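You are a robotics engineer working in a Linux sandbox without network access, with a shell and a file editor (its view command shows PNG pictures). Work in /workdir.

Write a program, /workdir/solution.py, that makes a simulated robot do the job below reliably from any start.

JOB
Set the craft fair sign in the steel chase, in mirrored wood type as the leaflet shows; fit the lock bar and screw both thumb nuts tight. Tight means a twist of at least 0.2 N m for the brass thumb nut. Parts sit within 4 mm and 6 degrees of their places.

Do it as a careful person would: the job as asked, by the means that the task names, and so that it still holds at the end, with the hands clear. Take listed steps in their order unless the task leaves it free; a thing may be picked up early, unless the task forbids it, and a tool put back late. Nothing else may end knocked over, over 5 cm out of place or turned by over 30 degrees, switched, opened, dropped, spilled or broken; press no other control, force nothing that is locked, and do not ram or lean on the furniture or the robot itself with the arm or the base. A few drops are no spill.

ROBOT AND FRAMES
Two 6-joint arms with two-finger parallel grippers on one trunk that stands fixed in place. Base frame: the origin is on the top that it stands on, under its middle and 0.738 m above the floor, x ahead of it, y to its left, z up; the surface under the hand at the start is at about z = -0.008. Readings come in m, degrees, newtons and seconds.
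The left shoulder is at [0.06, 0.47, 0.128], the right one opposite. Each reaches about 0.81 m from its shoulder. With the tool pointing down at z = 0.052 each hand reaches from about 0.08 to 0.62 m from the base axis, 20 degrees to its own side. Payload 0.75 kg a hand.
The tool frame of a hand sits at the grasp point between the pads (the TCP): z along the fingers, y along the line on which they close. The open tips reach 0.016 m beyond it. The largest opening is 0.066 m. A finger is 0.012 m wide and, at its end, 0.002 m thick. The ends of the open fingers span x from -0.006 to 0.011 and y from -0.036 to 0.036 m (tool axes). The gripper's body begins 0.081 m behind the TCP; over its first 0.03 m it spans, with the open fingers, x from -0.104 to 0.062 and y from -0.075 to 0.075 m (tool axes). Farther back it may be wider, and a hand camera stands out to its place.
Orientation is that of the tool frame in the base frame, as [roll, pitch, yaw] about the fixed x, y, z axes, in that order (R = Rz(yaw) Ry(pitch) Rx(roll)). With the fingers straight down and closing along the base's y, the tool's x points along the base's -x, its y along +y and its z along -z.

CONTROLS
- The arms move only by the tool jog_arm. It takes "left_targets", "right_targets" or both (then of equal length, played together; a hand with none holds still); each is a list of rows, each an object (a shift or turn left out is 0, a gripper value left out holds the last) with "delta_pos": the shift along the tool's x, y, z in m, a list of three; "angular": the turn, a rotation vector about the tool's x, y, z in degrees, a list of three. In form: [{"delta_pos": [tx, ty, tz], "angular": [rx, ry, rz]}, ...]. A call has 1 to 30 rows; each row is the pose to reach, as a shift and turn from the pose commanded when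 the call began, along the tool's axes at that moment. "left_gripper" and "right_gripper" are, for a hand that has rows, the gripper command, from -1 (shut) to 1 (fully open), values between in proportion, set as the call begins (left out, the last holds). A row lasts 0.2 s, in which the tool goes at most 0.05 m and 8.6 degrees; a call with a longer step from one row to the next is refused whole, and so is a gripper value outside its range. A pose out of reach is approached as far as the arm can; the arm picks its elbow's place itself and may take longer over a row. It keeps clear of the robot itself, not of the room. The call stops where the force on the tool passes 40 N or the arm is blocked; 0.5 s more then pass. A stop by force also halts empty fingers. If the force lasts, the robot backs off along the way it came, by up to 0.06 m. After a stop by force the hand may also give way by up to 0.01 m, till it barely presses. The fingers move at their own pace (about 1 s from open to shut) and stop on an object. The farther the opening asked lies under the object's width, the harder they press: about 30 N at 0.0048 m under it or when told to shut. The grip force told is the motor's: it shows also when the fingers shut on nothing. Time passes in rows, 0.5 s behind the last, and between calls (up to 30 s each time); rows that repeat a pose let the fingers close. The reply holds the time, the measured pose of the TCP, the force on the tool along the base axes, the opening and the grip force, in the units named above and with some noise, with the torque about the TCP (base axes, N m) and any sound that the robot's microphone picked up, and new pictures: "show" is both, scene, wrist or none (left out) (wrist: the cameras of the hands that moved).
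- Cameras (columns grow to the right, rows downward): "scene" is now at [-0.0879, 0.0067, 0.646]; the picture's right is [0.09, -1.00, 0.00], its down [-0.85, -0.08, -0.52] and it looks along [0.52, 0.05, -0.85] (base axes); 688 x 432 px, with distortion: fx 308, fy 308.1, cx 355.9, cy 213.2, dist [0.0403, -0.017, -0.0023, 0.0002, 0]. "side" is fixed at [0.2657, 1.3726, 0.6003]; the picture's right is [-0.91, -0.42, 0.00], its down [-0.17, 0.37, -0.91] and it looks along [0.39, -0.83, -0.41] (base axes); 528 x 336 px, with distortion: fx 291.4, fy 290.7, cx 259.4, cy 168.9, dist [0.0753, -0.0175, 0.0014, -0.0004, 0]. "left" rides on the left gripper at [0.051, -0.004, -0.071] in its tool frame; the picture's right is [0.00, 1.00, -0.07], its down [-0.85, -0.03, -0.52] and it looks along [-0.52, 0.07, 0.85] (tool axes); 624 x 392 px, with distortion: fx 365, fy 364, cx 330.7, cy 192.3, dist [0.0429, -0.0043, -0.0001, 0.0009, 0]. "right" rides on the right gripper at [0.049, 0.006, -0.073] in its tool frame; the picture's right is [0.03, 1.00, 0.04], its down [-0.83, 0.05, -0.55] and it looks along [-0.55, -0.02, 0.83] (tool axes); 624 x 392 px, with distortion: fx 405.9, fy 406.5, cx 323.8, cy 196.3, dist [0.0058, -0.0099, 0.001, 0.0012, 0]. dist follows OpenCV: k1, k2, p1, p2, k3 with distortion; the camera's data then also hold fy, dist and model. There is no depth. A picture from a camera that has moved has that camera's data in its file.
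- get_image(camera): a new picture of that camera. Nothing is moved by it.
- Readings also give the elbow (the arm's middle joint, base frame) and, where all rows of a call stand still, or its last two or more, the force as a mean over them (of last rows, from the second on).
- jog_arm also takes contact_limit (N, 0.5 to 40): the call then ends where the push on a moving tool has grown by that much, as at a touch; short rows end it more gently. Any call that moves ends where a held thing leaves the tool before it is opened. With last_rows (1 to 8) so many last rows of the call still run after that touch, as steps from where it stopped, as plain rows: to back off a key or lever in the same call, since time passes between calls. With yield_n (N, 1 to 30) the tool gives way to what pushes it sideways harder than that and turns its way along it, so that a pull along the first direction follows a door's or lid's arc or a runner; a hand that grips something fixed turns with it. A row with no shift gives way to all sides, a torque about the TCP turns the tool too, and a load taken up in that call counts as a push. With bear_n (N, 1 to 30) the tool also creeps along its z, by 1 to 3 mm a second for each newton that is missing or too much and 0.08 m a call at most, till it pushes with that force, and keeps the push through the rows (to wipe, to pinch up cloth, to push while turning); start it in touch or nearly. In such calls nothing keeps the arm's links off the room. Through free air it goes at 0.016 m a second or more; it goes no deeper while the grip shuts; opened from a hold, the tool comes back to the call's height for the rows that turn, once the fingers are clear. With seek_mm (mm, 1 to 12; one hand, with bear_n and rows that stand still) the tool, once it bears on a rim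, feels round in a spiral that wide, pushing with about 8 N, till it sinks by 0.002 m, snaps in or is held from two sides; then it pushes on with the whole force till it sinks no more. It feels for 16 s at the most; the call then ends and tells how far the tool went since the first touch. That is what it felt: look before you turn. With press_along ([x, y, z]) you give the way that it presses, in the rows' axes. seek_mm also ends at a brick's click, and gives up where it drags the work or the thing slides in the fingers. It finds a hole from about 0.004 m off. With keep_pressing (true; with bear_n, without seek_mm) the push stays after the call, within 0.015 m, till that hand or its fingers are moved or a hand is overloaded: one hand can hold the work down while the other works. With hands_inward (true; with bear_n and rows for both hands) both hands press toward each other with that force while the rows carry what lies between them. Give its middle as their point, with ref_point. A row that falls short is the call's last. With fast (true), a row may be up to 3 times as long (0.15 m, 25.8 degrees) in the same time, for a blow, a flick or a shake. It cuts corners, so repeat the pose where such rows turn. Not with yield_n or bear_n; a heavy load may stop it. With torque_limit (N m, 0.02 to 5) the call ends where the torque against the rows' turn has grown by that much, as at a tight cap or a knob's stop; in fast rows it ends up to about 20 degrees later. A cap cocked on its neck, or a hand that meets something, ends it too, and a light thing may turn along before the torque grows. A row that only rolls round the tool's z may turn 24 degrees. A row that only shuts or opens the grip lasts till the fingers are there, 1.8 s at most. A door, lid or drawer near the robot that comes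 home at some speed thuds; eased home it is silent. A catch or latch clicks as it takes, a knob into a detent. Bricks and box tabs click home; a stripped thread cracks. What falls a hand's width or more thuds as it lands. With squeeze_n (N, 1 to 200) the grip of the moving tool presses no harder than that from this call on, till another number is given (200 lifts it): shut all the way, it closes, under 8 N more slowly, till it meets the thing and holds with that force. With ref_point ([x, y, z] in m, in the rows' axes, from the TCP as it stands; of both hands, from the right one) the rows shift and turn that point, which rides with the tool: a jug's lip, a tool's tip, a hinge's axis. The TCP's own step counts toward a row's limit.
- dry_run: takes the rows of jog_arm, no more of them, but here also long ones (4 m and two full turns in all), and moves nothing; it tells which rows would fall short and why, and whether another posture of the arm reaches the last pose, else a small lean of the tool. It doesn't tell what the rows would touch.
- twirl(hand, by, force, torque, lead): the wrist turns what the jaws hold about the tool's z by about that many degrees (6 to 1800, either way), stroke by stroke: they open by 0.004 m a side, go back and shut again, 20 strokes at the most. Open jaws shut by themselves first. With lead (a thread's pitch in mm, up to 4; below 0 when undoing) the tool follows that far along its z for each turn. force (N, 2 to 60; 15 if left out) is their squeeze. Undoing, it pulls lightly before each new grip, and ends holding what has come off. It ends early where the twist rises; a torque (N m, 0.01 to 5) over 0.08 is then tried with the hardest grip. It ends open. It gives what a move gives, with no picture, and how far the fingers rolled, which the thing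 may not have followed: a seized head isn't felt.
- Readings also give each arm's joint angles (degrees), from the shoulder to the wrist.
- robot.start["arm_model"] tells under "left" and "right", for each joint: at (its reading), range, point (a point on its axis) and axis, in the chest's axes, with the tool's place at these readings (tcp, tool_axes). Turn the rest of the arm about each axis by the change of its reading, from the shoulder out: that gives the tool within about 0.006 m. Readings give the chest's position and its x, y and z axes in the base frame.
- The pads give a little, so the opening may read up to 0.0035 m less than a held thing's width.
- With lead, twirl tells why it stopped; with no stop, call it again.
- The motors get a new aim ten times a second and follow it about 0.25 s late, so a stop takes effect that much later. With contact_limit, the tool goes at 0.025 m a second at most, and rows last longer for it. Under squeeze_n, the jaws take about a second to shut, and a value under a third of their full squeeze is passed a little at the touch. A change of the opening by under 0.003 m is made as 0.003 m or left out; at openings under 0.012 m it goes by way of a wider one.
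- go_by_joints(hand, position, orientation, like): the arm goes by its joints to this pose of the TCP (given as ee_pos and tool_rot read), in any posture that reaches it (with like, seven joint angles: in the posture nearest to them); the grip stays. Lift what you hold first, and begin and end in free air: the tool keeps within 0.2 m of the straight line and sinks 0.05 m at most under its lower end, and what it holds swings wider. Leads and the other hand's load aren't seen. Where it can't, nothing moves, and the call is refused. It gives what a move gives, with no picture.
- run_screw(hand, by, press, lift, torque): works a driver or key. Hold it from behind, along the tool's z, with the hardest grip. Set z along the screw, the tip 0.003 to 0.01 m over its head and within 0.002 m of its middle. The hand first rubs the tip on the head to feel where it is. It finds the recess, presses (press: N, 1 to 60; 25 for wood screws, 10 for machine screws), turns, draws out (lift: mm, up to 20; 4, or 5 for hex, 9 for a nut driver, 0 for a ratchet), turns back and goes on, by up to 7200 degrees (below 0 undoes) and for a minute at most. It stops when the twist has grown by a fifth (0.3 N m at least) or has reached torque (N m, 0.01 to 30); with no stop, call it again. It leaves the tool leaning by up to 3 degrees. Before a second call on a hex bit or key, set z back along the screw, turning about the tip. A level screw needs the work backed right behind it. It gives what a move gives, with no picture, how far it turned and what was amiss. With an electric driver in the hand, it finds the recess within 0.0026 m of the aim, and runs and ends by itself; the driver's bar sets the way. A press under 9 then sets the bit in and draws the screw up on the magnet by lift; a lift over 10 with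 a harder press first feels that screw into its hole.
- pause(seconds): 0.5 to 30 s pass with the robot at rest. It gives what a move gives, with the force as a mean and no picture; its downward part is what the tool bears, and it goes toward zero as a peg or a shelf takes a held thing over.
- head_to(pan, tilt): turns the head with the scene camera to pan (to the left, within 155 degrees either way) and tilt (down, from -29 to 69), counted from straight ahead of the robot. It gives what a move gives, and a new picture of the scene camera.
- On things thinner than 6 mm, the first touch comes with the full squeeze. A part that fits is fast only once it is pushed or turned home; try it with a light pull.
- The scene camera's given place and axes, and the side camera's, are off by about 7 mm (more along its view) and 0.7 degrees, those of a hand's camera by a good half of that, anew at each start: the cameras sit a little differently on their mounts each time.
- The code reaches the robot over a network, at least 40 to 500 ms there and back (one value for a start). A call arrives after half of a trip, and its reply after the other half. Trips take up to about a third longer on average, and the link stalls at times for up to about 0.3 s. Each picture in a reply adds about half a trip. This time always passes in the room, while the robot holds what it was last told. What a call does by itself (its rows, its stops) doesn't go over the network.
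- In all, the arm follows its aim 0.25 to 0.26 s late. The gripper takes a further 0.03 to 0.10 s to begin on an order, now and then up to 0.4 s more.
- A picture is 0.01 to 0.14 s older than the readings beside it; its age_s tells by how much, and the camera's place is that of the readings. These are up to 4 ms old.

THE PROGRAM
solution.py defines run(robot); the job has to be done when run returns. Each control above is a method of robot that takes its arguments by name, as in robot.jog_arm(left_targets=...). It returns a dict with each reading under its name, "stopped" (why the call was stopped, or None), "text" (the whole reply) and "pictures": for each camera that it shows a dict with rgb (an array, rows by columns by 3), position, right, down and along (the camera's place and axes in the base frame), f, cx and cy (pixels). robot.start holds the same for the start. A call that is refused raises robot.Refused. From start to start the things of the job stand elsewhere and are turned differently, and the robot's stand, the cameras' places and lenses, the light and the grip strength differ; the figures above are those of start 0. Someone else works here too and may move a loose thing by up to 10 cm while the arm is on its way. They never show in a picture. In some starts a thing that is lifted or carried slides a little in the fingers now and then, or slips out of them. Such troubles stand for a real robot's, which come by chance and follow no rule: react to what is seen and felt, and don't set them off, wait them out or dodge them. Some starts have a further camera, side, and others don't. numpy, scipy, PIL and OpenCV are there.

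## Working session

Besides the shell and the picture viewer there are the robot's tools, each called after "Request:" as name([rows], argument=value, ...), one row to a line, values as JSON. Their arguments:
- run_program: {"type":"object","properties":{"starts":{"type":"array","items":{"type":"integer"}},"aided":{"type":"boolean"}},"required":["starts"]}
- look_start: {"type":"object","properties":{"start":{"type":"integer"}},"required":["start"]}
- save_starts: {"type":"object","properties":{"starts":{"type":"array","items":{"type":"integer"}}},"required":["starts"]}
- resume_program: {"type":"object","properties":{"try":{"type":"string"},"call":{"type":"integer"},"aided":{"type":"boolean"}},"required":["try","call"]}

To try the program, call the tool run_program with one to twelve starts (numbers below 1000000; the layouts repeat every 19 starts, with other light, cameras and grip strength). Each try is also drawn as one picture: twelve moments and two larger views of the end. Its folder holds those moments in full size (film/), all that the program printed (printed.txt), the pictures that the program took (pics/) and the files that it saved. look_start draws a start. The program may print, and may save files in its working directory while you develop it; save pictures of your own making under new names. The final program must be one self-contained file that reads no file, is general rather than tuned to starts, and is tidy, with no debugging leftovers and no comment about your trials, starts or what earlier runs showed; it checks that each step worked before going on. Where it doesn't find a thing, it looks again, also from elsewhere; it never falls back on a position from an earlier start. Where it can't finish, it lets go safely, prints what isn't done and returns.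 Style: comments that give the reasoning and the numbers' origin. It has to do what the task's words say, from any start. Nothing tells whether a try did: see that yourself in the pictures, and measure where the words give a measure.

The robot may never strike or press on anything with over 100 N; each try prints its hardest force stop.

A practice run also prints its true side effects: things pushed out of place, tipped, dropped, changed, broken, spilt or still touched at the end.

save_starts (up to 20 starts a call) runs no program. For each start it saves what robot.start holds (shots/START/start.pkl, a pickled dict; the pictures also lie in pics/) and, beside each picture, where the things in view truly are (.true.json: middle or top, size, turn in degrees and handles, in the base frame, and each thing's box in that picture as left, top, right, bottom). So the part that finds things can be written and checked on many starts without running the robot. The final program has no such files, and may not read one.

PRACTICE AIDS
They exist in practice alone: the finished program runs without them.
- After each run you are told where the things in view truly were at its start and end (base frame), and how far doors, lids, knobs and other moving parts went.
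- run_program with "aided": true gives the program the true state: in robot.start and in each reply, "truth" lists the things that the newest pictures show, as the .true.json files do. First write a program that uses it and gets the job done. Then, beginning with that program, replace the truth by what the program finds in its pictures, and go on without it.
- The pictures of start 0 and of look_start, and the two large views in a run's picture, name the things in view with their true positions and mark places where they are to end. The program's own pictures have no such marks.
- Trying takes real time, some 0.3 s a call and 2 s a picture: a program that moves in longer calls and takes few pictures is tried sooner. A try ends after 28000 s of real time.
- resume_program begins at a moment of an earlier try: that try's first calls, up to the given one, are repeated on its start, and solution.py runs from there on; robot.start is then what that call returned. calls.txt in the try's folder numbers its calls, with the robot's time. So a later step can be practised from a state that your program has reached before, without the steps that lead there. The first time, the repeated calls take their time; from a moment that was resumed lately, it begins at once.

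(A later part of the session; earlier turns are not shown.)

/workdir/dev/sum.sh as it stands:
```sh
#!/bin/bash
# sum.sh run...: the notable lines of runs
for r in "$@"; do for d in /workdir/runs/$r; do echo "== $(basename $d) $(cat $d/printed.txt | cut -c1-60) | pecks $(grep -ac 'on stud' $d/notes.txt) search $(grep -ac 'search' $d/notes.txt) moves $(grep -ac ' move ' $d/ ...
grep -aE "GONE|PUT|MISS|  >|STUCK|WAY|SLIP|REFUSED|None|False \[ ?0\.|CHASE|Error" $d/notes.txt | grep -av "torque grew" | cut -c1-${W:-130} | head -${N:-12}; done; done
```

Request:
run_program(starts=[107,108,109,110,111,112,113,101,102,103,105,97], aided=false)

```text
start 107: the program ran to its end; ended at 1515 s after 620 calls; force stops 0; side effects: none; picture: runs/028_start107/film.png
truly, at the start (base frame, m): steel type chase middle [0.321, 0.029, 0.025], turned -93.0 degrees; letter r block middle [0.384, -0.285, 0.021], turned 126.0 degrees; letter i block middle [0.292, 0.392, 0.021], turned 136.0 degrees; letter a block middle [0.146, -0.143, 0.012], turned 59.0 degrees; letter f block middle [0.363, 0.422, 0.021], turned -171.0 degrees; flower block middle [0.324, -0.239, 0.021], turned 5.0 degrees; letter t block middle [0.195, 0.321, 0.021], turned 133.0 degrees; letter f block middle [0.236, -0.276, 0.021], turned -111.0 degrees; letter a block middle [0.156, 0.257, 0.009], turned -70.0 degrees; letter r block middle [0.215, -0.319, 0.021], turned 145.0 degrees; letter c block middle [0.299, 0.297, 0.021], turned 175.0 degrees; lock bar middle [0.232, 0.047, 0.015], turned 94.0 degrees; brass thumb nut middle [0.467, -0.058, 0.017], turned 144.0 degrees; brass thumb nut middle [0.452, 0.07, 0.017], turned 51.0 degrees; blue work board middle [0.353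, 0.05, 0.004], turned -92.0 degrees; typesetting leaflet middle [0.648, 0.042, 0.13], turned -91.0 degrees
truly, at the end (base frame, m): steel type chase middle [0.321, 0.029, 0.025], turned -93.0 degrees; letter r block middle [0.33, 0.138, 0.03], turned -93.0 degrees; letter i block middle [0.329, 0.118, 0.03], turned 87.0 degrees; letter a block middle [0.323, -0.028, 0.03], turned -93.0 degrees; letter f block middle [0.327, 0.073, 0.03], turned -93.0 degrees; flower block middle [0.326, 0.047, 0.03], turned 87.0 degrees; letter t block middle [0.325, 0.02, 0.03], turned -93.0 degrees; letter f block middle [0.324, -0.002, 0.03], turned -93.0 degrees; letter a block middle [0.328, 0.097, 0.03], turned -93.0 degrees; letter r block middle [0.322, -0.055, 0.03], turned -93.0 degrees; letter c block middle [0.321, -0.082, 0.03], turned -93.0 degrees; lock bar middle [0.297, 0.03, 0.025], turned 88.0 degrees; brass thumb nut middle [0.304, 0.192, 0.038], turned 77.0 degrees; brass thumb nut middle [0.29, -0.133, 0.038], turned -59.0 degrees; purple t-shirt middle [0.308, -0.513, 0.03], its own corners (two of the hem, then the upper outer ends) [[0.221, -0.519, -0.001], [0.295, -0.508, -0.001], [0.351, -0.614, -0.001], [0.251, -0.437, -0.001]], the middle of its top edge [0.395, -0.542, 0.0], 21% lying open; blue work board middle [0.353, 0.05, 0.004], turned -92.0 degrees
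The sign is set, the lock bar is on and both thumb nuts are tight.

start 108: the program ran to its end; ended at 990 s after 478 calls; force stops 0; side effects: none; picture: runs/028_start108/film.png
truly, at the start (base frame, m): steel type chase middle [0.286, 0.115, 0.025], turned -91.0 degrees; letter r block middle [0.383, -0.156, 0.02], turned -123.0 degrees; letter i block middle [0.267, 0.494, 0.02], turned 153.0 degrees; letter a block middle [0.181, -0.254, 0.02], turned -141.0 degrees; letter f block middle [0.423, 0.313, 0.02], turned -94.0 degrees; flower block middle [0.253, 0.341, 0.02], turned -70.0 degrees; letter t block middle [0.147, 0.293, 0.008], turned 146.0 degrees; letter f block middle [0.376, -0.21, 0.02], turned -107.0 degrees; letter a block middle [0.286, 0.433, 0.02], turned -139.0 degrees; letter r block middle [0.184, -0.154, 0.02], turned 130.0 degrees; letter c block middle [0.267, -0.108, 0.02], turned 123.0 degrees; lock bar middle [0.211, 0.094, 0.015], turned 91.0 degrees; brass thumb nut middle [0.378, 0.06, 0.017], turned 95.0 degrees; brass thumb nut middle [0.398, 0.145, 0.017], turned 84.0 degrees; blue work board middle [0.346, 0.095, 0.003], turned -90.0 degrees; typesetting leaflet middle [0.632, 0.098, 0.129], turned -90.0 degrees
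truly, at the end (base frame, m): steel type chase middle [0.286, 0.115, 0.025], turned -91.0 degrees; letter r block middle [0.292, 0.228, 0.03], turned -91.0 degrees; letter i block middle [0.292, 0.207, 0.03], turned 89.0 degrees; letter a block middle [0.29, 0.057, 0.03], turned -91.0 degrees; letter f block middle [0.291, 0.16, 0.03], turned -91.0 degrees; flower block middle [0.291, 0.133, 0.03], turned -91.0 degrees; letter t block middle [0.29, 0.105, 0.03], turned -91.0 degrees; letter f block middle [0.29, 0.083, 0.03], turned -91.0 degrees; letter a block middle [0.291, 0.186, 0.03], turned -91.0 degrees; letter r block middle [0.29, 0.029, 0.03], turned -91.0 degrees; letter c block middle [0.289, 0.002, 0.03], turned -91.0 degrees; lock bar middle [0.261, 0.115, 0.024], turned 89.0 degrees; brass thumb nut middle [0.259, -0.054, 0.038], turned 105.0 degrees; brass thumb nut middle [0.263, 0.284, 0.038], turned -149.0 degrees; purple t-shirt middle [0.322, -0.469, 0.029], its own corners (two of the hem, then the upper outer ends) [[0.235, -0.478, -0.002], [0.309, -0.464, -0.002], [0.369, -0.568, -0.002], [0.263, -0.395, -0.002]], the middle of its top edge [0.41, -0.495, -0.002], 21% lying open; blue work board middle [0.346, 0.095, 0.003], turned -90.0 degrees
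The sign is set, the lock bar is on and both thumb nuts are tight.

start 109: the program ran to its end; ended at 1332 s after 516 calls; force stops 0; side effects: none; picture: runs/028_start109/film.png
truly, at the start (base frame, m): steel type chase middle [0.32, 0.204, 0.026], turned -85.0 degrees; letter r block middle [0.177, 0.591, 0.021], turned -33.0 degrees; letter i block middle [0.257, 0.446, 0.021], turned -149.0 degrees; letter a block middle [0.41, -0.169, 0.021], turned -132.0 degrees; letter f block middle [0.289, 0.527, 0.021], turned -56.0 degrees; flower block middle [0.294, -0.201, 0.021], turned -111.0 degrees; letter t block middle [0.214, 0.525, 0.021], turned 28.0 degrees; letter f block middle [0.167, -0.198, 0.009], turned -15.0 degrees; letter a block middle [0.229, 0.58, 0.021], turned -12.0 degrees; letter r block middle [0.221, -0.181, 0.021], turned -21.0 degrees; letter c block middle [0.41, -0.018, 0.021], turned 38.0 degrees; lock bar middle [0.227, 0.192, 0.016], turned 88.0 degrees; brass thumb nut middle [0.431, 0.255, 0.018], turned -174.0 degrees; brass thumb nut middle [0.435, 0.077, 0.018], turned -172.0 degrees; purple t-shirt middle [0.34, -0.361, 0.03], its own corners (two of the hem, then the upper outer ends) [[0.253, -0.372, -0.001], [0.326, -0.356, -0.001], [0.389, -0.459, -0.001], [0.278, -0.288, -0.001]], the middle of its top edge [0.428, -0.384, 0.0], 21% lying open; blue work board middle [0.35, 0.203, 0.004], turned -88.0 degrees
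truly, at the end (base frame, m): steel type chase middle [0.321, 0.204, 0.026], turned -86.0 degrees; letter r block middle [0.316, 0.317, 0.031], turned -86.0 degrees; letter i block middle [0.318, 0.296, 0.031], turned -86.0 degrees; letter a block middle [0.329, 0.147, 0.031], turned -86.0 degrees; letter f block middle [0.321, 0.25, 0.031], turned -86.0 degrees; flower block middle [0.323, 0.223, 0.031], turned 94.0 degrees; letter t block middle [0.325, 0.195, 0.031], turned -86.0 degrees; letter f block middle [0.327, 0.173, 0.031], turned -86.0 degrees; letter a block middle [0.319, 0.275, 0.031], turned -86.0 degrees; letter r block middle [0.331, 0.119, 0.031], turned -86.0 degrees; letter c block middle [0.334, 0.091, 0.031], turned -85.0 degrees; lock bar middle [0.295, 0.202, 0.026], turned 95.0 degrees; brass thumb nut middle [0.282, 0.369, 0.039], turned 171.0 degrees; brass thumb nut middle [0.309, 0.034, 0.039], turned 52.0 degrees; purple t-shirt middle [0.34, -0.361, 0.03], its own corners (two of the hem, then the upper outer ends) [[0.253, -0.372, -0.001], [0.326, -0.356, -0.001], [0.389, -0.459, -0.001], [0.278, -0.288, -0.001]], the middle of its top edge [0.428, -0.384, 0.0], 21% lying open; blue work board middle [0.35, 0.203, 0.004], turned -88.0 degrees
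The sign is set, the lock bar is on and both thumb nuts are tight.

start 110: the program ran to its end; ended at 1277 s after 580 calls; force stops 0; side effects: none; picture: runs/028_start110/film.png
truly, at the start (base frame, m): steel type chase middle [0.327, 0.199, 0.026], turned -89.0 degrees; letter r block middle [0.178, -0.186, 0.01], turned 105.0 degrees; letter i block middle [0.183, 0.595, 0.016], turned -61.0 degrees; letter a block middle [0.274, 0.579, 0.022], turned -46.0 degrees; letter f block middle [0.331, 0.458, 0.022], turned 157.0 degrees; flower block middle [0.376, -0.034, 0.022], turned -146.0 degrees; letter t block middle [0.366, 0.59, 0.022], turned 95.0 degrees; letter f block middle [0.368, -0.204, 0.022], turned 24.0 degrees; letter a block middle [0.227, 0.516, 0.022], turned 9.0 degrees; letter r block middle [0.283, -0.256, 0.012], turned 39.0 degrees; letter c block middle [0.334, -0.136, 0.022], turned -86.0 degrees; lock bar middle [0.236, 0.198, 0.016], turned 92.0 degrees; brass thumb nut middle [0.509, 0.36, 0.018], turned 115.0 degrees; brass thumb nut middle [0.477, 0.235, 0.018], turned -116.0 degrees; purple t-shirt middle [0.352, -0.365, 0.031], its own corners (two of the hem, then the upper outer ends) [[0.265, -0.375, 0.0], [0.339, -0.36, 0.0], [0.4, -0.463, 0.0], [0.292, -0.291, 0.0]], the middle of its top edge [0.441, -0.389, 0.0], 21% lying open; blue work board middle [0.371, 0.2, 0.005], turned -89.0 degrees
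truly, at the end (base frame, m): steel type chase middle [0.327, 0.199, 0.026], turned -89.0 degrees; letter r block middle [0.329, 0.309, 0.031], turned -89.0 degrees; letter i block middle [0.33, 0.289, 0.031], turned 91.0 degrees; letter a block middle [0.332, 0.144, 0.031], turned -89.0 degrees; letter f block middle [0.33, 0.244, 0.031], turned -89.0 degrees; flower block middle [0.331, 0.217, 0.031], turned 91.0 degrees; letter t block middle [0.331, 0.19, 0.031], turned -89.0 degrees; letter f block middle [0.331, 0.168, 0.031], turned -89.0 degrees; letter a block middle [0.33, 0.268, 0.031], turned -89.0 degrees; letter r block middle [0.332, 0.116, 0.031], turned -89.0 degrees; letter c block middle [0.333, 0.09, 0.031], turned -89.0 degrees; lock bar middle [0.302, 0.199, 0.026], turned 91.0 degrees; brass thumb nut middle [0.3, 0.363, 0.039], turned 135.0 degrees; brass thumb nut middle [0.305, 0.035, 0.039], turned 158.0 degrees; purple t-shirt middle [0.352, -0.365, 0.031], its own corners (two of the hem, then the upper outer ends) [[0.265, -0.375, 0.0], [0.339, -0.36, 0.0], [0.4, -0.463, 0.0], [0.292, -0.291, 0.0]], the middle of its top edge [0.441, -0.389, 0.0], 21% lying open; blue work board middle [0.371, 0.2, 0.005], turned -89.0 degrees
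The sign is set, the lock bar is on and both thumb nuts are tight.

start 111: the program ran to its end; ended at 1464 s after 534 calls; force stops 1, the hardest at 40 N; side effects: none; picture: runs/028_start111/film.png
truly, at the start (base frame, m): steel type chase middle [0.322, 0.145, 0.027], turned -95.0 degrees; letter r block middle [0.285, 0.362, 0.023], turned 115.0 degrees; letter i block middle [0.22, 0.422, 0.023], turned -34.0 degrees; letter a block middle [0.272, -0.164, 0.023], turned 159.0 degrees; letter f block middle [0.435, 0.456, 0.023], turned 110.0 degrees; flower block middle [0.39, -0.131, 0.023], turned 72.0 degrees; letter t block middle [0.273, -0.238, 0.023], turned -118.0 degrees; letter f block middle [0.35, -0.248, 0.023], turned -121.0 degrees; letter a block middle [0.34, 0.531, 0.023], turned 38.0 degrees; letter r block middle [0.154, -0.065, 0.013], turned -133.0 degrees; letter c block middle [0.227, 0.512, 0.023], turned 147.0 degrees; lock bar middle [0.231, 0.136, 0.017], turned 85.0 degrees; brass thumb nut middle [0.427, 0.184, 0.019], turned 76.0 degrees; brass thumb nut middle [0.456, -0.023, 0.019], turned -151.0 degrees; blue work board middle [0.353, 0.144, 0.006], turned -92.0 degrees; purple t-shirt middle [0.31, -0.419, 0.032], its own corners (two of the hem, then the upper outer ends) [[0.222, -0.425, 0.001], [0.297, -0.413, 0.001], [0.353, -0.519, 0.001], [0.253, -0.342, 0.001]], the middle of its top edge [0.397, -0.447, 0.002], 21% lying open
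truly, at the end (base frame, m): steel type chase middle [0.323, 0.145, 0.027], turned -95.0 degrees; letter r block middle [0.335, 0.252, 0.032], turned -95.0 degrees; letter i block middle [0.334, 0.232, 0.032], turned 85.0 degrees; letter a block middle [0.322, 0.091, 0.032], turned -95.0 degrees; letter f block middle [0.33, 0.188, 0.032], turned -95.0 degrees; flower block middle [0.328, 0.163, 0.032], turned 85.0 degrees; letter t block middle [0.325, 0.136, 0.032], turned -95.0 degrees; letter f block middle [0.324, 0.115, 0.032], turned -95.0 degrees; letter a block middle [0.332, 0.212, 0.032], turned -95.0 degrees; letter r block middle [0.319, 0.065, 0.032], turned -95.0 degrees; letter c block middle [0.318, 0.038, 0.032], turned -95.0 degrees; lock bar middle [0.299, 0.147, 0.027], turned 86.0 degrees; brass thumb nut middle [0.312, 0.306, 0.04], turned 64.0 degrees; brass thumb nut middle [0.286, -0.011, 0.04], turned 17.0 degrees; purple t-shirt middle [0.31, -0.419, 0.032], its own corners (two of the hem, then the upper outer ends) [[0.222, -0.425, 0.001], [0.297, -0.413, 0.001], [0.353, -0.519, 0.001], [0.253, -0.342, 0.001]], the middle of its top edge [0.397, -0.447, 0.002], 21% lying open; blue work board middle [0.354, 0.144, 0.006], turned -92.0 degrees
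The sign is set, the lock bar is on and both thumb nuts are tight.

start 112: the program ran to its end; ended at 1244 s after 545 calls; force stops 0; side effects: none; picture: runs/028_start112/film.png
truly, at the start (base frame, m): steel type chase middle [0.354, 0.076, 0.019], turned -92.0 degrees; letter r block middle [0.233, 0.44, 0.014], turned 107.0 degrees; letter i block middle [0.355, 0.424, 0.014], turned 83.0 degrees; letter a block middle [0.265, -0.209, 0.014], turned 64.0 degrees; letter f block middle [0.321, 0.304, 0.014], turned -129.0 degrees; flower block middle [0.23, -0.279, 0.014], turned -22.0 degrees; letter t block middle [0.465, 0.304, 0.014], turned 58.0 degrees; letter f block middle [0.368, -0.336, 0.014], turned -108.0 degrees; letter a block middle [0.243, 0.37, 0.014], turned 105.0 degrees; letter r block middle [0.195, -0.139, 0.014], turned -40.0 degrees; letter c block middle [0.279, -0.306, 0.014], turned -80.0 degrees; lock bar middle [0.233, 0.077, 0.009], turned 90.0 degrees; brass thumb nut middle [0.483, -0.028, 0.011], turned -57.0 degrees; brass thumb nut middle [0.472, 0.257, 0.011], turned -162.0 degrees; blue work board middle [0.368, 0.074, -0.003], turned -91.0 degrees; typesetting leaflet middle [0.658, 0.138, 0.123], turned -91.0 degrees
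truly, at the end (base frame, m): steel type chase middle [0.355, 0.076, 0.019], turned -92.0 degrees; letter r block middle [0.364, 0.19, 0.024], turned -92.0 degrees; letter i block middle [0.363, 0.17, 0.024], turned 88.0 degrees; letter a block middle [0.356, 0.017, 0.024], turned -92.0 degrees; letter f block middle [0.361, 0.122, 0.024], turned -93.0 degrees; flower block middle [0.36, 0.094, 0.024], turned -93.0 degrees; letter t block middle [0.358, 0.066, 0.024], turned -93.0 degrees; letter f block middle [0.357, 0.043, 0.024], turned -93.0 degrees; letter a block middle [0.362, 0.148, 0.024], turned -93.0 degrees; letter r block middle [0.355, -0.012, 0.024], turned -92.0 degrees; letter c block middle [0.354, -0.039, 0.024], turned -92.0 degrees; lock bar middle [0.328, 0.078, 0.019], turned 88.0 degrees; brass thumb nut middle [0.322, -0.094, 0.032], turned 31.0 degrees; brass thumb nut middle [0.336, 0.248, 0.032], turned 63.0 degrees; purple t-shirt middle [0.329, -0.489, 0.023], its own corners (two of the hem, then the upper outer ends) [[0.242, -0.496, -0.008], [0.316, -0.484, -0.008], [0.374, -0.589, -0.008], [0.272, -0.413, -0.008]], the middle of its top edge [0.417, -0.517, -0.008], 21% lying open; blue work board middle [0.368, 0.074, -0.003], turned -91.0 degrees
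The sign is set, the lock bar is on and both thumb nuts are tight.

start 113: the program ran to its end; ended at 1250 s after 511 calls; force stops 0; side effects: none; picture: runs/028_start113/film.png
truly, at the start (base frame, m): steel type chase middle [0.32, 0.082, 0.024], turned -87.0 degrees; letter r block middle [0.369, -0.314, 0.019], turned -24.0 degrees; letter i block middle [0.214, 0.395, 0.019], turned 88.0 degrees; letter a block middle [0.28, -0.23, 0.019], turned 118.0 degrees; letter f block middle [0.404, 0.4, 0.019], turned 51.0 degrees; flower block middle [0.452, -0.254, 0.019], turned 79.0 degrees; letter t block middle [0.313, -0.153, 0.019], turned -154.0 degrees; letter f block middle [0.291, 0.3, 0.019], turned 75.0 degrees; letter a block middle [0.381, -0.153, 0.019], turned -101.0 degrees; letter r block middle [0.228, 0.3, 0.019], turned -66.0 degrees; letter c block middle [0.287, 0.353, 0.019], turned 108.0 degrees; lock bar middle [0.234, 0.067, 0.013], turned 96.0 degrees; brass thumb nut middle [0.386, 0.312, 0.015], turned -55.0 degrees; brass thumb nut middle [0.405, 0.163, 0.015], turned 107.0 degrees; blue work board middle [0.364, 0.084, 0.001], turned -87.0 degrees; typesetting leaflet middle [0.678, 0.103, 0.128], turned -88.0 degrees
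truly, at the end (base frame, m): steel type chase middle [0.32, 0.083, 0.024], turned -87.0 degrees; letter r block middle [0.328, -0.004, 0.029], turned -88.0 degrees; letter i block middle [0.32, 0.177, 0.029], turned -87.0 degrees; letter a block middle [0.327, 0.025, 0.029], turned -87.0 degrees; letter f block middle [0.325, 0.051, 0.029], turned -87.0 degrees; flower block middle [0.323, 0.102, 0.029], turned 93.0 degrees; letter t block middle [0.324, 0.073, 0.029], turned -87.0 degrees; letter f block middle [0.322, 0.129, 0.029], turned -87.0 degrees; letter a block middle [0.321, 0.155, 0.029], turned -87.0 degrees; letter r block middle [0.319, 0.198, 0.029], turned -87.0 degrees; letter c block middle [0.33, -0.033, 0.029], turned -87.0 degrees; lock bar middle [0.294, 0.082, 0.023], turned 93.0 degrees; brass thumb nut middle [0.286, 0.253, 0.037], turned 176.0 degrees; brass thumb nut middle [0.302, -0.09, 0.037], turned -97.0 degrees; purple t-shirt middle [0.372, -0.485, 0.028], its own corners (two of the hem, then the upper outer ends) [[0.285, -0.499, -0.003], [0.359, -0.481, -0.003], [0.424, -0.582, -0.004], [0.309, -0.414, -0.004]], the middle of its top edge [0.461, -0.506, -0.003], 21% lying open; blue work board middle [0.364, 0.085, 0.001], turned -87.0 degrees
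The sign is set, the lock bar is on and both thumb nuts are tight.

start 101: the program ran to its end; ended at 1605 s after 682 calls; force stops 0; side effects: none; picture: runs/028_start101/film.png
truly, at the start (base frame, m): steel type chase middle [0.329, 0.096, 0.027], turned -93.0 degrees; letter r block middle [0.295, -0.231, 0.022], turned 12.0 degrees; letter i block middle [0.197, 0.501, 0.022], turned 80.0 degrees; letter a block middle [0.241, -0.319, 0.022], turned 53.0 degrees; letter f block middle [0.361, 0.499, 0.022], turned -91.0 degrees; flower block middle [0.348, -0.228, 0.022], turned 149.0 degrees; letter t block middle [0.189, 0.306, 0.022], turned -36.0 degrees; letter f block middle [0.314, 0.468, 0.022], turned 82.0 degrees; letter a block middle [0.251, 0.412, 0.022], turned -145.0 degrees; letter r block middle [0.163, -0.202, 0.012], turned -126.0 degrees; letter c block middle [0.378, -0.295, 0.022], turned 44.0 degrees; lock bar middle [0.226, 0.097, 0.017], turned 93.0 degrees; brass thumb nut middle [0.436, -0.073, 0.019], turned -91.0 degrees; brass thumb nut middle [0.463, 0.095, 0.019], turned 165.0 degrees; blue work board middle [0.361, 0.101, 0.005], turned -88.0 degrees; purple t-shirt middle [0.352, -0.464, 0.031], its own corners (two of the hem, then the upper outer ends) [[0.265, -0.475, 0.0], [0.339, -0.459, 0.0], [0.402, -0.561, 0.0], [0.291, -0.39, 0.0]], the middle of its top edge [0.441, -0.487, 0.001], 21% lying open
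truly, at the end (base frame, m): steel type chase middle [0.329, 0.097, 0.027], turned -93.0 degrees; letter r block middle [0.339, 0.206, 0.032], turned -93.0 degrees; letter i block middle [0.338, 0.186, 0.032], turned -93.0 degrees; letter a block middle [0.33, 0.041, 0.032], turned -93.0 degrees; letter f block middle [0.331, 0.066, 0.032], turned -93.0 degrees; flower block middle [0.334, 0.115, 0.032], turned 87.0 degrees; letter t block middle [0.333, 0.087, 0.032], turned -93.0 degrees; letter f block middle [0.336, 0.141, 0.032], turned -93.0 degrees; letter a block middle [0.337, 0.165, 0.032], turned -93.0 degrees; letter r block middle [0.328, 0.013, 0.032], turned -93.0 degrees; letter c block middle [0.327, -0.012, 0.032], turned -93.0 degrees; lock bar middle [0.304, 0.098, 0.026], turned 87.0 degrees; brass thumb nut middle [0.295, -0.065, 0.039], turned 12.0 degrees; brass thumb nut middle [0.314, 0.261, 0.039], turned -105.0 degrees; purple t-shirt middle [0.352, -0.464, 0.031], its own corners (two of the hem, then the upper outer ends) [[0.265, -0.475, 0.0], [0.339, -0.459, 0.0], [0.402, -0.561, 0.0], [0.291, -0.39, 0.0]], the middle of its top edge [0.441, -0.487, 0.001], 21% lying open; blue work board middle [0.362, 0.101, 0.005], turned -88.0 degrees
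The sign is set, the lock bar is on and both thumb nuts are tight.

start 102: the program ran to its end; ended at 1207 s after 532 calls; force stops 0; side effects: none; picture: runs/028_start102/film.png
truly, at the start (base frame, m): steel type chase middle [0.295, 0.036, 0.022], turned -92.0 degrees; letter r block middle [0.292, -0.238, 0.017], turned -112.0 degrees; letter i block middle [0.298, 0.421, 0.017], turned 105.0 degrees; letter a block middle [0.401, -0.216, 0.017], turned -112.0 degrees; letter f block middle [0.41, 0.352, 0.017], turned -82.0 degrees; flower block middle [0.259, 0.447, 0.017], turned -69.0 degrees; letter t block middle [0.225, 0.383, 0.017], turned 46.0 degrees; letter f block middle [0.154, -0.06, 0.011], turned -91.0 degrees; letter a block middle [0.29, -0.356, 0.017], turned -85.0 degrees; letter r block middle [0.361, -0.326, 0.017], turned -106.0 degrees; letter c block middle [0.298, 0.301, 0.017], turned 88.0 degrees; lock bar middle [0.213, 0.041, 0.011], turned 92.0 degrees; brass thumb nut middle [0.416, -0.084, 0.013], turned 40.0 degrees; brass thumb nut middle [0.466, 0.125, 0.013], turned -126.0 degrees; blue work board middle [0.339, 0.035, 0.0], turned -92.0 degrees; typesetting leaflet middle [0.636, 0.024, 0.126], turned -92.0 degrees
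truly, at the end (base frame, m): steel type chase middle [0.294, 0.037, 0.022], turned -92.0 degrees; letter r block middle [0.302, 0.148, 0.026], turned -92.0 degrees; letter i block middle [0.301, 0.128, 0.026], turned 88.0 degrees; letter a block middle [0.3, 0.107, 0.026], turned -92.0 degrees; letter f block middle [0.297, 0.006, 0.026], turned -92.0 degrees; flower block middle [0.299, 0.055, 0.026], turned -92.0 degrees; letter t block middle [0.298, 0.028, 0.026], turned -92.0 degrees; letter f block middle [0.299, 0.082, 0.026], turned -92.0 degrees; letter a block middle [0.297, -0.02, 0.026], turned -92.0 degrees; letter r block middle [0.296, -0.048, 0.026], turned -92.0 degrees; letter c block middle [0.295, -0.075, 0.026], turned -92.0 degrees; lock bar middle [0.269, 0.038, 0.021], turned 88.0 degrees; brass thumb nut middle [0.265, -0.128, 0.034], turned -164.0 degrees; brass thumb nut middle [0.274, 0.203, 0.034], turned 157.0 degrees; purple t-shirt middle [0.297, -0.503, 0.026], its own corners (two of the hem, then the upper outer ends) [[0.21, -0.509, -0.005], [0.284, -0.497, -0.005], [0.34, -0.604, -0.005], [0.24, -0.426, -0.005]], the middle of its top edge [0.384, -0.532, -0.005], 21% lying open; yellow round brick middle [0.264, 0.457, -0.183], turned 91.0 degrees
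The sign is set, the lock bar is on and both thumb nuts are tight.

start 103: the program ran to its end; ended at 2782 s after 1100 calls; force stops 0; side effects: none; picture: runs/028_start103/film.png
truly, at the start (base frame, m): steel type chase middle [0.327, 0.098, 0.024], turned -80.0 degrees; letter r block middle [0.296, -0.289, 0.019], turned 30.0 degrees; letter i block middle [0.311, 0.464, 0.019], turned 122.0 degrees; letter a block middle [0.387, -0.254, 0.019], turned -33.0 degrees; letter f block middle [0.403, 0.387, 0.019], turned 134.0 degrees; flower block middle [0.211, -0.247, 0.019], turned -52.0 degrees; letter t block middle [0.234, 0.495, 0.019], turned 80.0 degrees; letter f block middle [0.395, -0.185, 0.019], turned 74.0 degrees; letter a block middle [0.228, 0.317, 0.019], turned 59.0 degrees; letter r block middle [0.273, -0.223, 0.019], turned 30.0 degrees; letter c block middle [0.263, 0.377, 0.019], turned 28.0 degrees; lock bar middle [0.238, 0.082, 0.013], turned 94.0 degrees; brass thumb nut middle [0.402, 0.159, 0.015], turned -52.0 degrees; brass thumb nut middle [0.474, -0.062, 0.015], turned 122.0 degrees; blue work board middle [0.359, 0.092, 0.001], turned -89.0 degrees; typesetting leaflet middle [0.668, 0.067, 0.128], turned -91.0 degrees
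truly, at the end (base frame, m): steel type chase middle [0.327, 0.098, 0.024], turned -80.0 degrees; letter r block middle [0.347, 0.013, 0.029], turned -80.0 degrees; letter i block middle [0.314, 0.191, 0.029], turned 100.0 degrees; letter a block middle [0.341, 0.042, 0.029], turned -80.0 degrees; letter f block middle [0.323, 0.144, 0.029], turned -80.0 degrees; flower block middle [0.328, 0.117, 0.029], turned 100.0 degrees; letter t block middle [0.333, 0.089, 0.029], turned -80.0 degrees; letter f block middle [0.337, 0.067, 0.029], turned -80.0 degrees; letter a block middle [0.318, 0.169, 0.029], turned -80.0 degrees; letter r block middle [0.311, 0.211, 0.029], turned -80.0 degrees; letter c block middle [0.352, -0.015, 0.029], turned -80.0 degrees; lock bar middle [0.239, 0.082, 0.013], turned 94.0 degrees; brass thumb nut middle [0.402, 0.159, 0.015], turned -52.0 degrees; brass thumb nut middle [0.474, -0.062, 0.015], turned 122.0 degrees; blue work board middle [0.36, 0.092, 0.001], turned -89.0 degrees; purple t-shirt middle [0.347, -0.474, 0.028], its own corners (two of the hem, then the upper outer ends) [[0.26, -0.484, -0.003], [0.334, -0.469, -0.003], [0.396, -0.572, -0.004], [0.286, -0.4, -0.004]], the middle of its top edge [0.436, -0.498, -0.003], 21% lying open
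call limit

start 105: the program ran to its end; ended at 1205 s after 574 calls; force stops 0; side effects: none; picture: runs/028_start105/film.png
truly, at the start (base frame, m): steel type chase middle [0.324, 0.176, 0.024], turned -94.0 degrees; letter r block middle [0.352, -0.18, 0.019], turned 86.0 degrees; letter i block middle [0.215, 0.567, 0.019], turned -150.0 degrees; letter a block middle [0.399, -0.202, 0.019], turned 158.0 degrees; letter f block middle [0.329, 0.547, 0.019], turned -79.0 degrees; flower block middle [0.327, -0.284, 0.015], turned 16.0 degrees; letter t block middle [0.234, -0.255, 0.019], turned -76.0 degrees; letter f block middle [0.271, 0.425, 0.019], turned -174.0 degrees; letter a block middle [0.213, 0.495, 0.019], turned 1.0 degrees; letter r block middle [0.308, -0.09, 0.019], turned 33.0 degrees; letter c block middle [0.207, 0.43, 0.019], turned 87.0 degrees; lock bar middle [0.175, 0.155, 0.006], turned -90.0 degrees; brass thumb nut middle [0.504, 0.108, 0.015], turned -137.0 degrees; brass thumb nut middle [0.46, -0.031, 0.015], turned -68.0 degrees; blue work board middle [0.367, 0.158, 0.001], turned -90.0 degrees; purple t-shirt middle [0.341, -0.406, 0.028], its own corners (two of the hem, then the upper outer ends) [[0.254, -0.415, -0.004], [0.328, -0.401, -0.003], [0.387, -0.505, -0.004], [0.282, -0.331, -0.004]], the middle of its top edge [0.429, -0.432, -0.003], 21% lying open
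truly, at the end (base frame, m): steel type chase middle [0.324, 0.176, 0.024], turned -94.0 degrees; letter r block middle [0.322, 0.089, 0.029], turned -94.0 degrees; letter i block middle [0.335, 0.27, 0.029], turned -94.0 degrees; letter a block middle [0.325, 0.118, 0.029], turned -94.0 degrees; letter f block middle [0.327, 0.144, 0.029], turned -94.0 degrees; flower block middle [0.33, 0.195, 0.029], turned 86.0 degrees; letter t block middle [0.328, 0.167, 0.029], turned -94.0 degrees; letter f block middle [0.332, 0.222, 0.029], turned -94.0 degrees; letter a block middle [0.334, 0.248, 0.029], turned -94.0 degrees; letter r block middle [0.336, 0.291, 0.029], turned -94.0 degrees; letter c block middle [0.321, 0.061, 0.029], turned -94.0 degrees; lock bar middle [0.299, 0.178, 0.023], turned 86.0 degrees; brass thumb nut middle [0.31, 0.349, 0.037], turned -58.0 degrees; brass thumb nut middle [0.287, 0.007, 0.037], turned -167.0 degrees; purple t-shirt middle [0.341, -0.406, 0.028], its own corners (two of the hem, then the upper outer ends) [[0.254, -0.415, -0.004], [0.328, -0.401, -0.004], [0.387, -0.505, -0.004], [0.282, -0.331, -0.004]], the middle of its top edge [0.429, -0.431, -0.003], 21% lying open; blue work board middle [0.367, 0.158, 0.001], turned -90.0 degrees
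The sign is set, the lock bar is on and both thumb nuts are tight.

start 97: the program ran to its end; ended at 1320 s after 552 calls; force stops 0; side effects: none; picture: runs/028_start97/film.png
truly, at the start (base frame, m): steel type chase middle [0.316, 0.048, 0.027], turned -86.0 degrees; letter r block middle [0.223, 0.291, 0.022], turned -33.0 degrees; letter i block middle [0.175, 0.337, 0.017], turned -91.0 degrees; letter a block middle [0.276, -0.209, 0.022], turned -179.0 degrees; letter f block middle [0.275, 0.284, 0.022], turned 58.0 degrees; flower block middle [0.303, -0.314, 0.022], turned 146.0 degrees; letter t block middle [0.354, 0.435, 0.022], turned 56.0 degrees; letter f block middle [0.41, -0.268, 0.022], turned -6.0 degrees; letter a block middle [0.392, -0.207, 0.022], turned 164.0 degrees; letter r block middle [0.166, -0.031, 0.01], turned 174.0 degrees; letter c block middle [0.275, 0.408, 0.022], turned -108.0 degrees; lock bar middle [0.22, 0.055, 0.017], turned -91.0 degrees; brass thumb nut middle [0.43, -0.002, 0.019], turned 78.0 degrees; brass thumb nut middle [0.443, 0.034, 0.019], turned -40.0 degrees; blue work board middle [0.355, 0.062, 0.005], turned -90.0 degrees; typesetting leaflet middle [0.667, 0.029, 0.132], turned -90.0 degrees
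truly, at the end (base frame, m): steel type chase middle [0.316, 0.049, 0.027], turned -86.0 degrees; letter r block middle [0.313, 0.159, 0.032], turned -86.0 degrees; letter i block middle [0.314, 0.139, 0.032], turned 94.0 degrees; letter a block middle [0.315, 0.118, 0.032], turned -86.0 degrees; letter f block middle [0.317, 0.093, 0.032], turned -86.0 degrees; flower block middle [0.319, 0.067, 0.032], turned -86.0 degrees; letter t block middle [0.321, 0.04, 0.032], turned -86.0 degrees; letter f block middle [0.322, 0.018, 0.032], turned -86.0 degrees; letter a block middle [0.324, -0.007, 0.032], turned -86.0 degrees; letter r block middle [0.326, -0.034, 0.032], turned -86.0 degrees; letter c block middle [0.328, -0.06, 0.032], turned -86.0 degrees; lock bar middle [0.292, 0.047, 0.027], turned -86.0 degrees; brass thumb nut middle [0.303, -0.117, 0.04], turned 46.0 degrees; brass thumb nut middle [0.28, 0.21, 0.04], turned 26.0 degrees; purple t-shirt middle [0.343, -0.482, 0.032], its own corners (two of the hem, then the upper outer ends) [[0.256, -0.492, 0.001], [0.33, -0.477, 0.001], [0.391, -0.58, 0.0], [0.283, -0.408, 0.0]], the middle of its top edge [0.431, -0.506, 0.001], 21% lying open; blue work board middle [0.356, 0.062, 0.005], turned -90.0 degrees
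The sign is set, the lock bar is on and both thumb nuts are tight.
```

```bash
cd /workdir; N=6 dev/sum.sh '028_*'; awk '$1>=215 && $1<=420' runs/028_start103/notes.txt | cut -c1-330 | head -90
```

```text
== 028_start101 The sign is set, the lock bar is on and both thumb nuts are  | pecks 8 search 24 moves 23 strokes 18 | / 0.26 0.31 0.28 0.33 0.14 0.20 0.12 0.42 / / / / / / 0.09 0.19 0.24 0.29 0.37 0.48 
282   placed False [ 0.29 -0.04 -4.73  1.74 13.22  0.  ]
522   GONE
526   GONE
528   GONE
550   > jog_arm stopped in row 16 (right hand): the held thing left the tool; the commanded pose is now the measured one
550   PUT AWAY [0.0]
== 028_start102 The sign is set, the lock bar is on and both thumb nuts are  | pecks 3 search 0 moves 15 strokes 18 | / 0.17 0.26 0.41 0.46 / 0.26 0.15 0.08 0.27 0.42 
488 inspected [-0.15 -0.09 -0.    0.03] [-0.22 -0.21 -0.    0.03] [-0.4  -0.34 -0.    0.01] None [-0.49 -0.31 -0.    0.13] [-0.5  
488 STUCK a block is not seen in its place behind the lock bar
== 028_start103 call limit | pecks 0 search 86 moves 55 strokes 0 | 
99 IN THE WAY letter A
267 inspected [-0.62  0.05 -0.    0.02] [-0.9  -0.08 -0.    0.  ] [-1.01 -0.22 -0.    0.13] None [-1.22 -0.11 -0.    0.27] [-1.18 
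382 STUCK the letter F was not found
472 inspected [-0.65  0.06 -0.    0.01] [-0.93 -0.06 -0.    0.04] [-1.13 -0.19 -0.    0.11] None [-0.53 -0.16 -0.    0.08] [-0.36 
483 IN THE WAY flower
505 IN THE WAY letter T
== 028_start105 The sign is set, the lock bar is on and both thumb nuts are  | pecks 3 search 2 moves 19 strokes 16 | / 0.34 0.27 0.30 0.26 0.31 0.25 0.16 0.09 0.01 0.19 0.36 0.21 0.32 0.21 0.14 0.18 0.11 0.07 0.14 0.29 / / 0.30 0.27 0.30 0.22 0.09 0.00 -0.01 0.19 0.25 0.42 
== 028_start107 The sign is set, the lock bar is on and both thumb nuts are  | pecks 3 search 17 moves 25 strokes 14 | / / / 0.17 0.09 0.06 0.25 0.35 0.45 / / 0.15 0.32 0.40 0.43 
215   placed False [ 0.28  0.04 -4.58 -1.9  12.85  0.  ]
391   > jog_arm stopped in row 13 (left hand): the held thing left the tool; the commanded pose is now the measured one
391   PUT AWAY [0.0]
== 028_start108 The sign is set, the lock bar is on and both thumb nuts are  | pecks 3 search 0 moves 13 strokes 18 | / 0.39 0.38 0.25 0.24 0.41 0.40 0.21 0.22 0.41 0.40 0.34 / 0.34 0.42 
== 028_start109 The sign is set, the lock bar is on and both thumb nuts are  | pecks 3 search 1 moves 18 strokes 16 | / 0.27 0.21 0.11 0.01 0.15 0.40 0.42 / 0.39 0.48 
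== 028_start110 The sign is set, the lock bar is on and both thumb nuts are  | pecks 3 search 3 moves 18 strokes 14 | / 0.24 0.22 0.10 0.09 0.06 0.26 0.35 0.24 0.21 0.16 0.14 0.07 0.23 0.27 0.16 0.18 0.15 0.04 0.12 / 0.16 0.36 0.27 0.16 0.26 0.28 0.20 0.16 0.16 -0.01 0.13 0.29 0.26 0.19 0.16 0.13 0.08 0.05 0.24 
87   held None None
243   placed False [ 0.01  0.   -0.93  1.33 -3.66  0.  ]
== 028_start111 The sign is set, the lock bar is on and both thumb nuts are  | pecks 3 search 5 moves 18 strokes 14 | / 0.24 0.25 0.35 0.40 0.57 / / 0.18 0.25 0.32 0.36 0.43 
502   > jog_arm stopped in row 7 (right hand): the force on the tool passed its limit at 40 N (the readings are from after the sto
504   > jog_arm right hand out of reach, approached as far as the arm can: row 17 (row 17: joint 6 at its end (1 is at the shoulde
507   > jog_arm right hand out of reach, approached as far as the arm can: row 1 (row 1: joint 6 at its end (1 is at the shoulder)
== 028_start112 The sign is set, the lock bar is on and both thumb nuts are  | pecks 4 search 0 moves 19 strokes 16 | / 0.17 0.21 0.25 0.40 0.27 0.04 0.17 0.36 0.30 0.04 0.01 0.24 0.43 / / 0.32 0.24 0.20 0.06 0.04 0.25 0.41 0.50 
== 028_start113 The sign is set, the lock bar is on and both thumb nuts are  | pecks 3 search 0 moves 16 strokes 18 | / 0.29 0.41 0.37 0.19 0.41 0.46 / / 0.19 0.11 0.12 0.28 0.47 
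== 028_start97 The sign is set, the lock bar is on and both thumb nuts are  | pecks 3 search 14 moves 16 strokes 18 | / / 0.36 0.39 0.29 0.26 0.37 0.30 0.22 0.39 0.41 0.28 / / 0.03 0.13 0.27 0.33 0.43 
107   placed False [0. 0. 0. 0. 0. 0.]
113   GONE
217   chase [ 0.07  0.22 -0.02] 0.83 139
217   placed True [-0.09 -0.82 -0.    0.   -0.   -0.01]
217   off 6 [-0.7  -0.34 -0.    0.31] [-0.31 -0.86 -0.    0.04] [-0.3  -1.01 -0.    0.01]
217 move letter A [  19. -346.   12.] 0 right True [-19. -50.   9.] tilt 10 10
221   down [-0.23  0.26  0.31]
222   shut -1.1 [-0.42  0.66  0.02] 33.0
225   held [-0.86  0.59  0.96 -1.65  0.07 -0.63] 0.80
225   chase [ 0.06 -0.3  -0.02] 0.79 127
227   low [-3.79 -5.05  1.74]
228   home [-0.07  1.17  1.63] [1.8, 3.8, 13.6]
231   chase [ 0.05 -0.04 -0.01] 0.85 161
231   placed True [-0.33 -0.5  -0.   -0.    0.    0.24]
231   off 7 [-0.31 -0.86 -0.    0.04] [-0.53 -0.39 -0.    0.08] [-0.44 -0.39 -0.    0.25]
231 move letter R [ -73. -379.   12.] 0 right True [-15. -78.   9.] tilt 0 0
235   down [-0.63 -0.53 -0.01]
236   shut -1.1 [-0.32 -0.57 -0.21] 33.1
239   held [-1.4   0.22  0.06 -0.68 -0.65 -0.35] 0.87
239   chase [ 0.02 -0.27 -0.04] 0.88 86
241   low [-4.26 -3.52  1.75]
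242   home [-0.31  0.78  1.27] [0.6, 2.4, 12.9]
245   chase [-0.06  0.18  0.03] 0.86 129
245   placed True [-0.32 -0.24 -0.   -0.    0.    0.22]
245   off 8 [-0.53 -0.39 -0.    0.08] [-0.72 -0.21 -0.    0.04] [-0.37 -0.38 -0.    0.18]
245 move letter C [-89. 287.  12.] 0 left True [ -11. -105.    9.] tilt 0 0
250   down [ 0.45  0.35 -0.37]
251   shut -1.1 [ 0.45  0.25 -0.57] 32.8
254   held [ 0.9  -0.65 -0.78  1.46  0.54  2.23] 0.76
254   chase [-0.1  -0.12  0.04] 0.90 64
257   low [-4.79 -0.58  3.16]
258   home [-1.02 -2.12  1.63] [-10.4, 13.6, 5.2]
261   chase [-0.05  0.07  0.  ] 0.86 88
261   placed True [-0.16 -2.54 -0.   -0.    0.    0.48]
261   off 9 [-0.72 -0.21 -0.    0.04] [-0.37 -0.38 -0.    0.18] [-0.51 -2.56 -0.    0.48]
267   whole chase [0.22 0.17 0.01] 0.80
267 inspected [-0.62  0.05 -0.    0.02] [-0.9  -0.08 -0.    0.  ] [-1.01 -0.22 -0.    0.13] None [-1.22 -0.11 -0.    0.27] [-1.18 -0.19 -0.    0.14] [-1.37 -0.32 -0.    0.26] [-1.41 -0.37 -0.    0.76] [-0.6  -0.54 -0.    0.9 ] [-0.82 -2.4  -0.    0.29]
269 search [ -6. -60.   0.]
271 search [ 30. -78.   0.]
273 search [-54. -70.   0.]
275 search [ -22. -126.    0.]
277 search [  48. -146.    0.]
279 search [  98. -102.    0.]
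281 search [-124.  -96.    0.]
283 search [-110.   32.    0.]
285 search [-110. -164.    0.]
287 search [156. -40.   0.]
289 search [ -96. -202.    0.]
292 search [  -4. -232.    0.]
295 search [-164.   44.    0.]
297 search [-202.  -60.    0.]
300 search [-118. -272.    0.]
304 search [196.  70.   0.]
306 search [152. 144.   0.]
309 search [-110.  178.    0.]
311 search [-268.  -48.    0.]
314 search [-204. -234.    0.]
317 search [-172.  154.    0.]
321 search [  80. -332.    0.]
326 search [ 90. 218.   0.]
329 search [-266.   98.    0.]
332 search [-190. -342.    0.]
336 search [166. 232.   0.]
341 search [ 162. -366.    0.]
346 search [ 90. 278.   0.]
350 search [  64. -434.    0.]
353 search [-240.  240.    0.]
357 search [ 268. -338.    0.]
359 search [-100. -458.    0.]
362 search [ 80. 344.   0.]
366 search [ 150. -452.    0.]
370 search [-20. 366.   0.]
372 search [-178.  372.    0.]
374 search [256. 386.   0.]
376 search [-20. 472.   0.]
378 search [-194.  446.    0.]
380 search [150. 468.   0.]
382 search [-248.  492.    0.]
382 STUCK the letter F was not found
420 survey 1.05 RIA*TFARCF 2 1
420 move letter F [-36.  53.  21.] 0 left True [-35.  53.   9.] tilt 0 0
```

```bash
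cd /workdir && grep -aE "twist|  nut |stroke|shut" runs/028_start110/notes.txt | tail -62 | cut -c1-120; cat dev/ov.py
```

```text
399   stroke -150.00 -0.02 [-1.5, 0.9, 5.2] [-0.07 -0.37 -2.8 ]
402   nut [0.46 0.23] 0.39 0.64
406   stroke 118.79 -0.01 [-1.5, 0.3, -0.3] [ 0.24 -1.39 -3.93]
409   nut [0.43 0.22] 0.32 0.58
414   twist 0.24 lag 0.38 [-0.03  0.12] 23.20
415   twist 0.22 lag 0.34 [-0.08  0.48] 23.50
416   twist 0.10 lag 0.15 [-0.13  0.83] 23.50
417   twist 0.09 lag 0.16 [-0.18  1.15] 23.00
418   twist 0.06 lag 0.13 [-0.05  1.62] 22.70
419   twist 0.26 lag 0.32 [0.04 1.99] 22.50
420   twist 0.35 lag 0.46 [-0.07  2.69] 22.50
423   nut [0.32 0.17] 0.26 0.51
429   twist 0.24 lag 0.35 [-0.26 -0.01] 23.20
430   twist 0.21 lag 0.28 [-0.45  0.15] 23.50
431   twist 0.16 lag 0.23 [-0.33  0.41] 23.50
432   twist 0.14 lag 0.18 [-0.52  0.72] 23.20
433   twist 0.07 lag 0.13 [-0.51  1.58] 22.70
434   twist 0.23 lag 0.31 [-0.51  2.03] 22.50
437   nut [0.4  0.23] 0.21 0.61
442   twist 0.27 lag 0.39 [-0.02  0.12] 23.20
443   twist 0.16 lag 0.31 [-0.09  0.25] 23.50
444   twist 0.18 lag 0.23 [-0.18  0.63] 23.50
445   twist 0.15 lag 0.28 [-0.22  0.86] 23.20
446   twist 0.04 lag 0.16 [-0.31  1.58] 22.70
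447   twist 0.12 lag 0.25 [-0.18  2.12] 22.50
462   shut -0.5 [ 0.45  0.56 -1.52] 22.5
482   nut [-0.04 -0.07] 5.29 0.15
485   stroke -149.49 0.05 [3.2, -5.5, 10.3] [-0.06 -0.48  0.55]
488   nut [ 0.   -0.08] 4.50 0.14
492   stroke -149.19 0.04 [1.5, -4.2, 7.4] [-0.08 -0.57 -4.76]
495   nut [ 0.02 -0.09] 3.72 0.13
501   stroke -149.69 -0.03 [2.1, -5.7, 7.6] [ 0.33 -0.23 -1.57]
504   nut [ 0.03 -0.11] 3.00 0.22
508   stroke -149.55 0.03 [1.5, -1.5, 6.0] [ 0.19 -0.54 -2.02]
511   nut [ 0.03 -0.12] 2.23 0.20
514   stroke -149.49 0.05 [0.2, -0.3, 7.8] [-0.05 -0.22 -1.93]
517   nut [-0.   -0.09] 1.35 0.19
521   stroke -149.09 0.02 [4.1, -6.2, 9.1] [-0.36 -0.33 -1.68]
524   nut [-0.05 -0.09] 0.61 0.27
529   stroke 115.43 -0.21 [1.6, -3.4, 0.3] [-1.24 -1.39 -3.24]
532   nut [-0.01 -0.1 ] 0.57 0.19
537   twist 0.16 lag 0.45 [-0.03  0.24] 22.50
538   twist 0.36 lag 0.56 [0.03 0.56] 22.70
539   twist 0.27 lag 0.54 [0.14 0.83] 23.00
542   nut [-0.  -0.1] 0.49 0.23
549   twist 0.16 lag 0.39 [0.05 0.11] 22.50
550   twist 0.26 lag 0.54 [0.12 0.21] 22.50
551   twist 0.28 lag 0.53 [0.35 0.34] 23.00
552   twist 0.20 lag 0.43 [0.41 0.41] 23.20
553   twist 0.16 lag 0.41 [0.65 0.7 ] 23.50
554   twist 0.16 lag 0.35 [1.1  0.85] 23.20
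555   twist -0.01 lag 0.28 [1.74 1.4 ] 23.00
558   nut [ 0.04 -0.18] 0.62 0.33
562   twist 0.13 lag 0.39 [0.06 0.11] 22.50
563   twist 0.29 lag 0.53 [0.11 0.54] 22.50
564   twist 0.26 lag 0.50 [0.35 0.86] 23.00
565   twist 0.19 lag 0.45 [0.48 1.14] 23.20
566   twist 0.16 lag 0.40 [0.3  1.15] 23.50
567   twist 0.13 lag 0.38 [0.34 1.05] 23.20
568   twist 0.08 lag 0.30 [0.7  1.19] 23.00
569   twist 0.05 lag 0.34 [1.2  1.53] 22.50
570   twist 0.24 lag 0.46 [1.71 1.68] 22.50
# ov.py run cols scale n...: pictures with the outlines of all parts as known AFTER the call
exec(open('/workdir/dev/lib.py').read())
NOTES=False
at=replay(sys.argv[1]);ims=[];lab=[]
for n in map(int,sys.argv[4:]):
    n=max(c for c in at.calls if c<=n);v=at(n);im=draw(v)
    for p in at.shop(n,n+1).bench.parts:
        for u in v.project(p.outline(v)[0]): cv2.circle(im,(int(u[0]+.5),int(u[1]+.5)),1,(0,255,0),-1)
    ims.append(im);lab.append(f'{n} {v.h} {v.ok}')
mont(ims,'v/a.png',int(sys.argv[2]),float(sys.argv[3]),lab)
```

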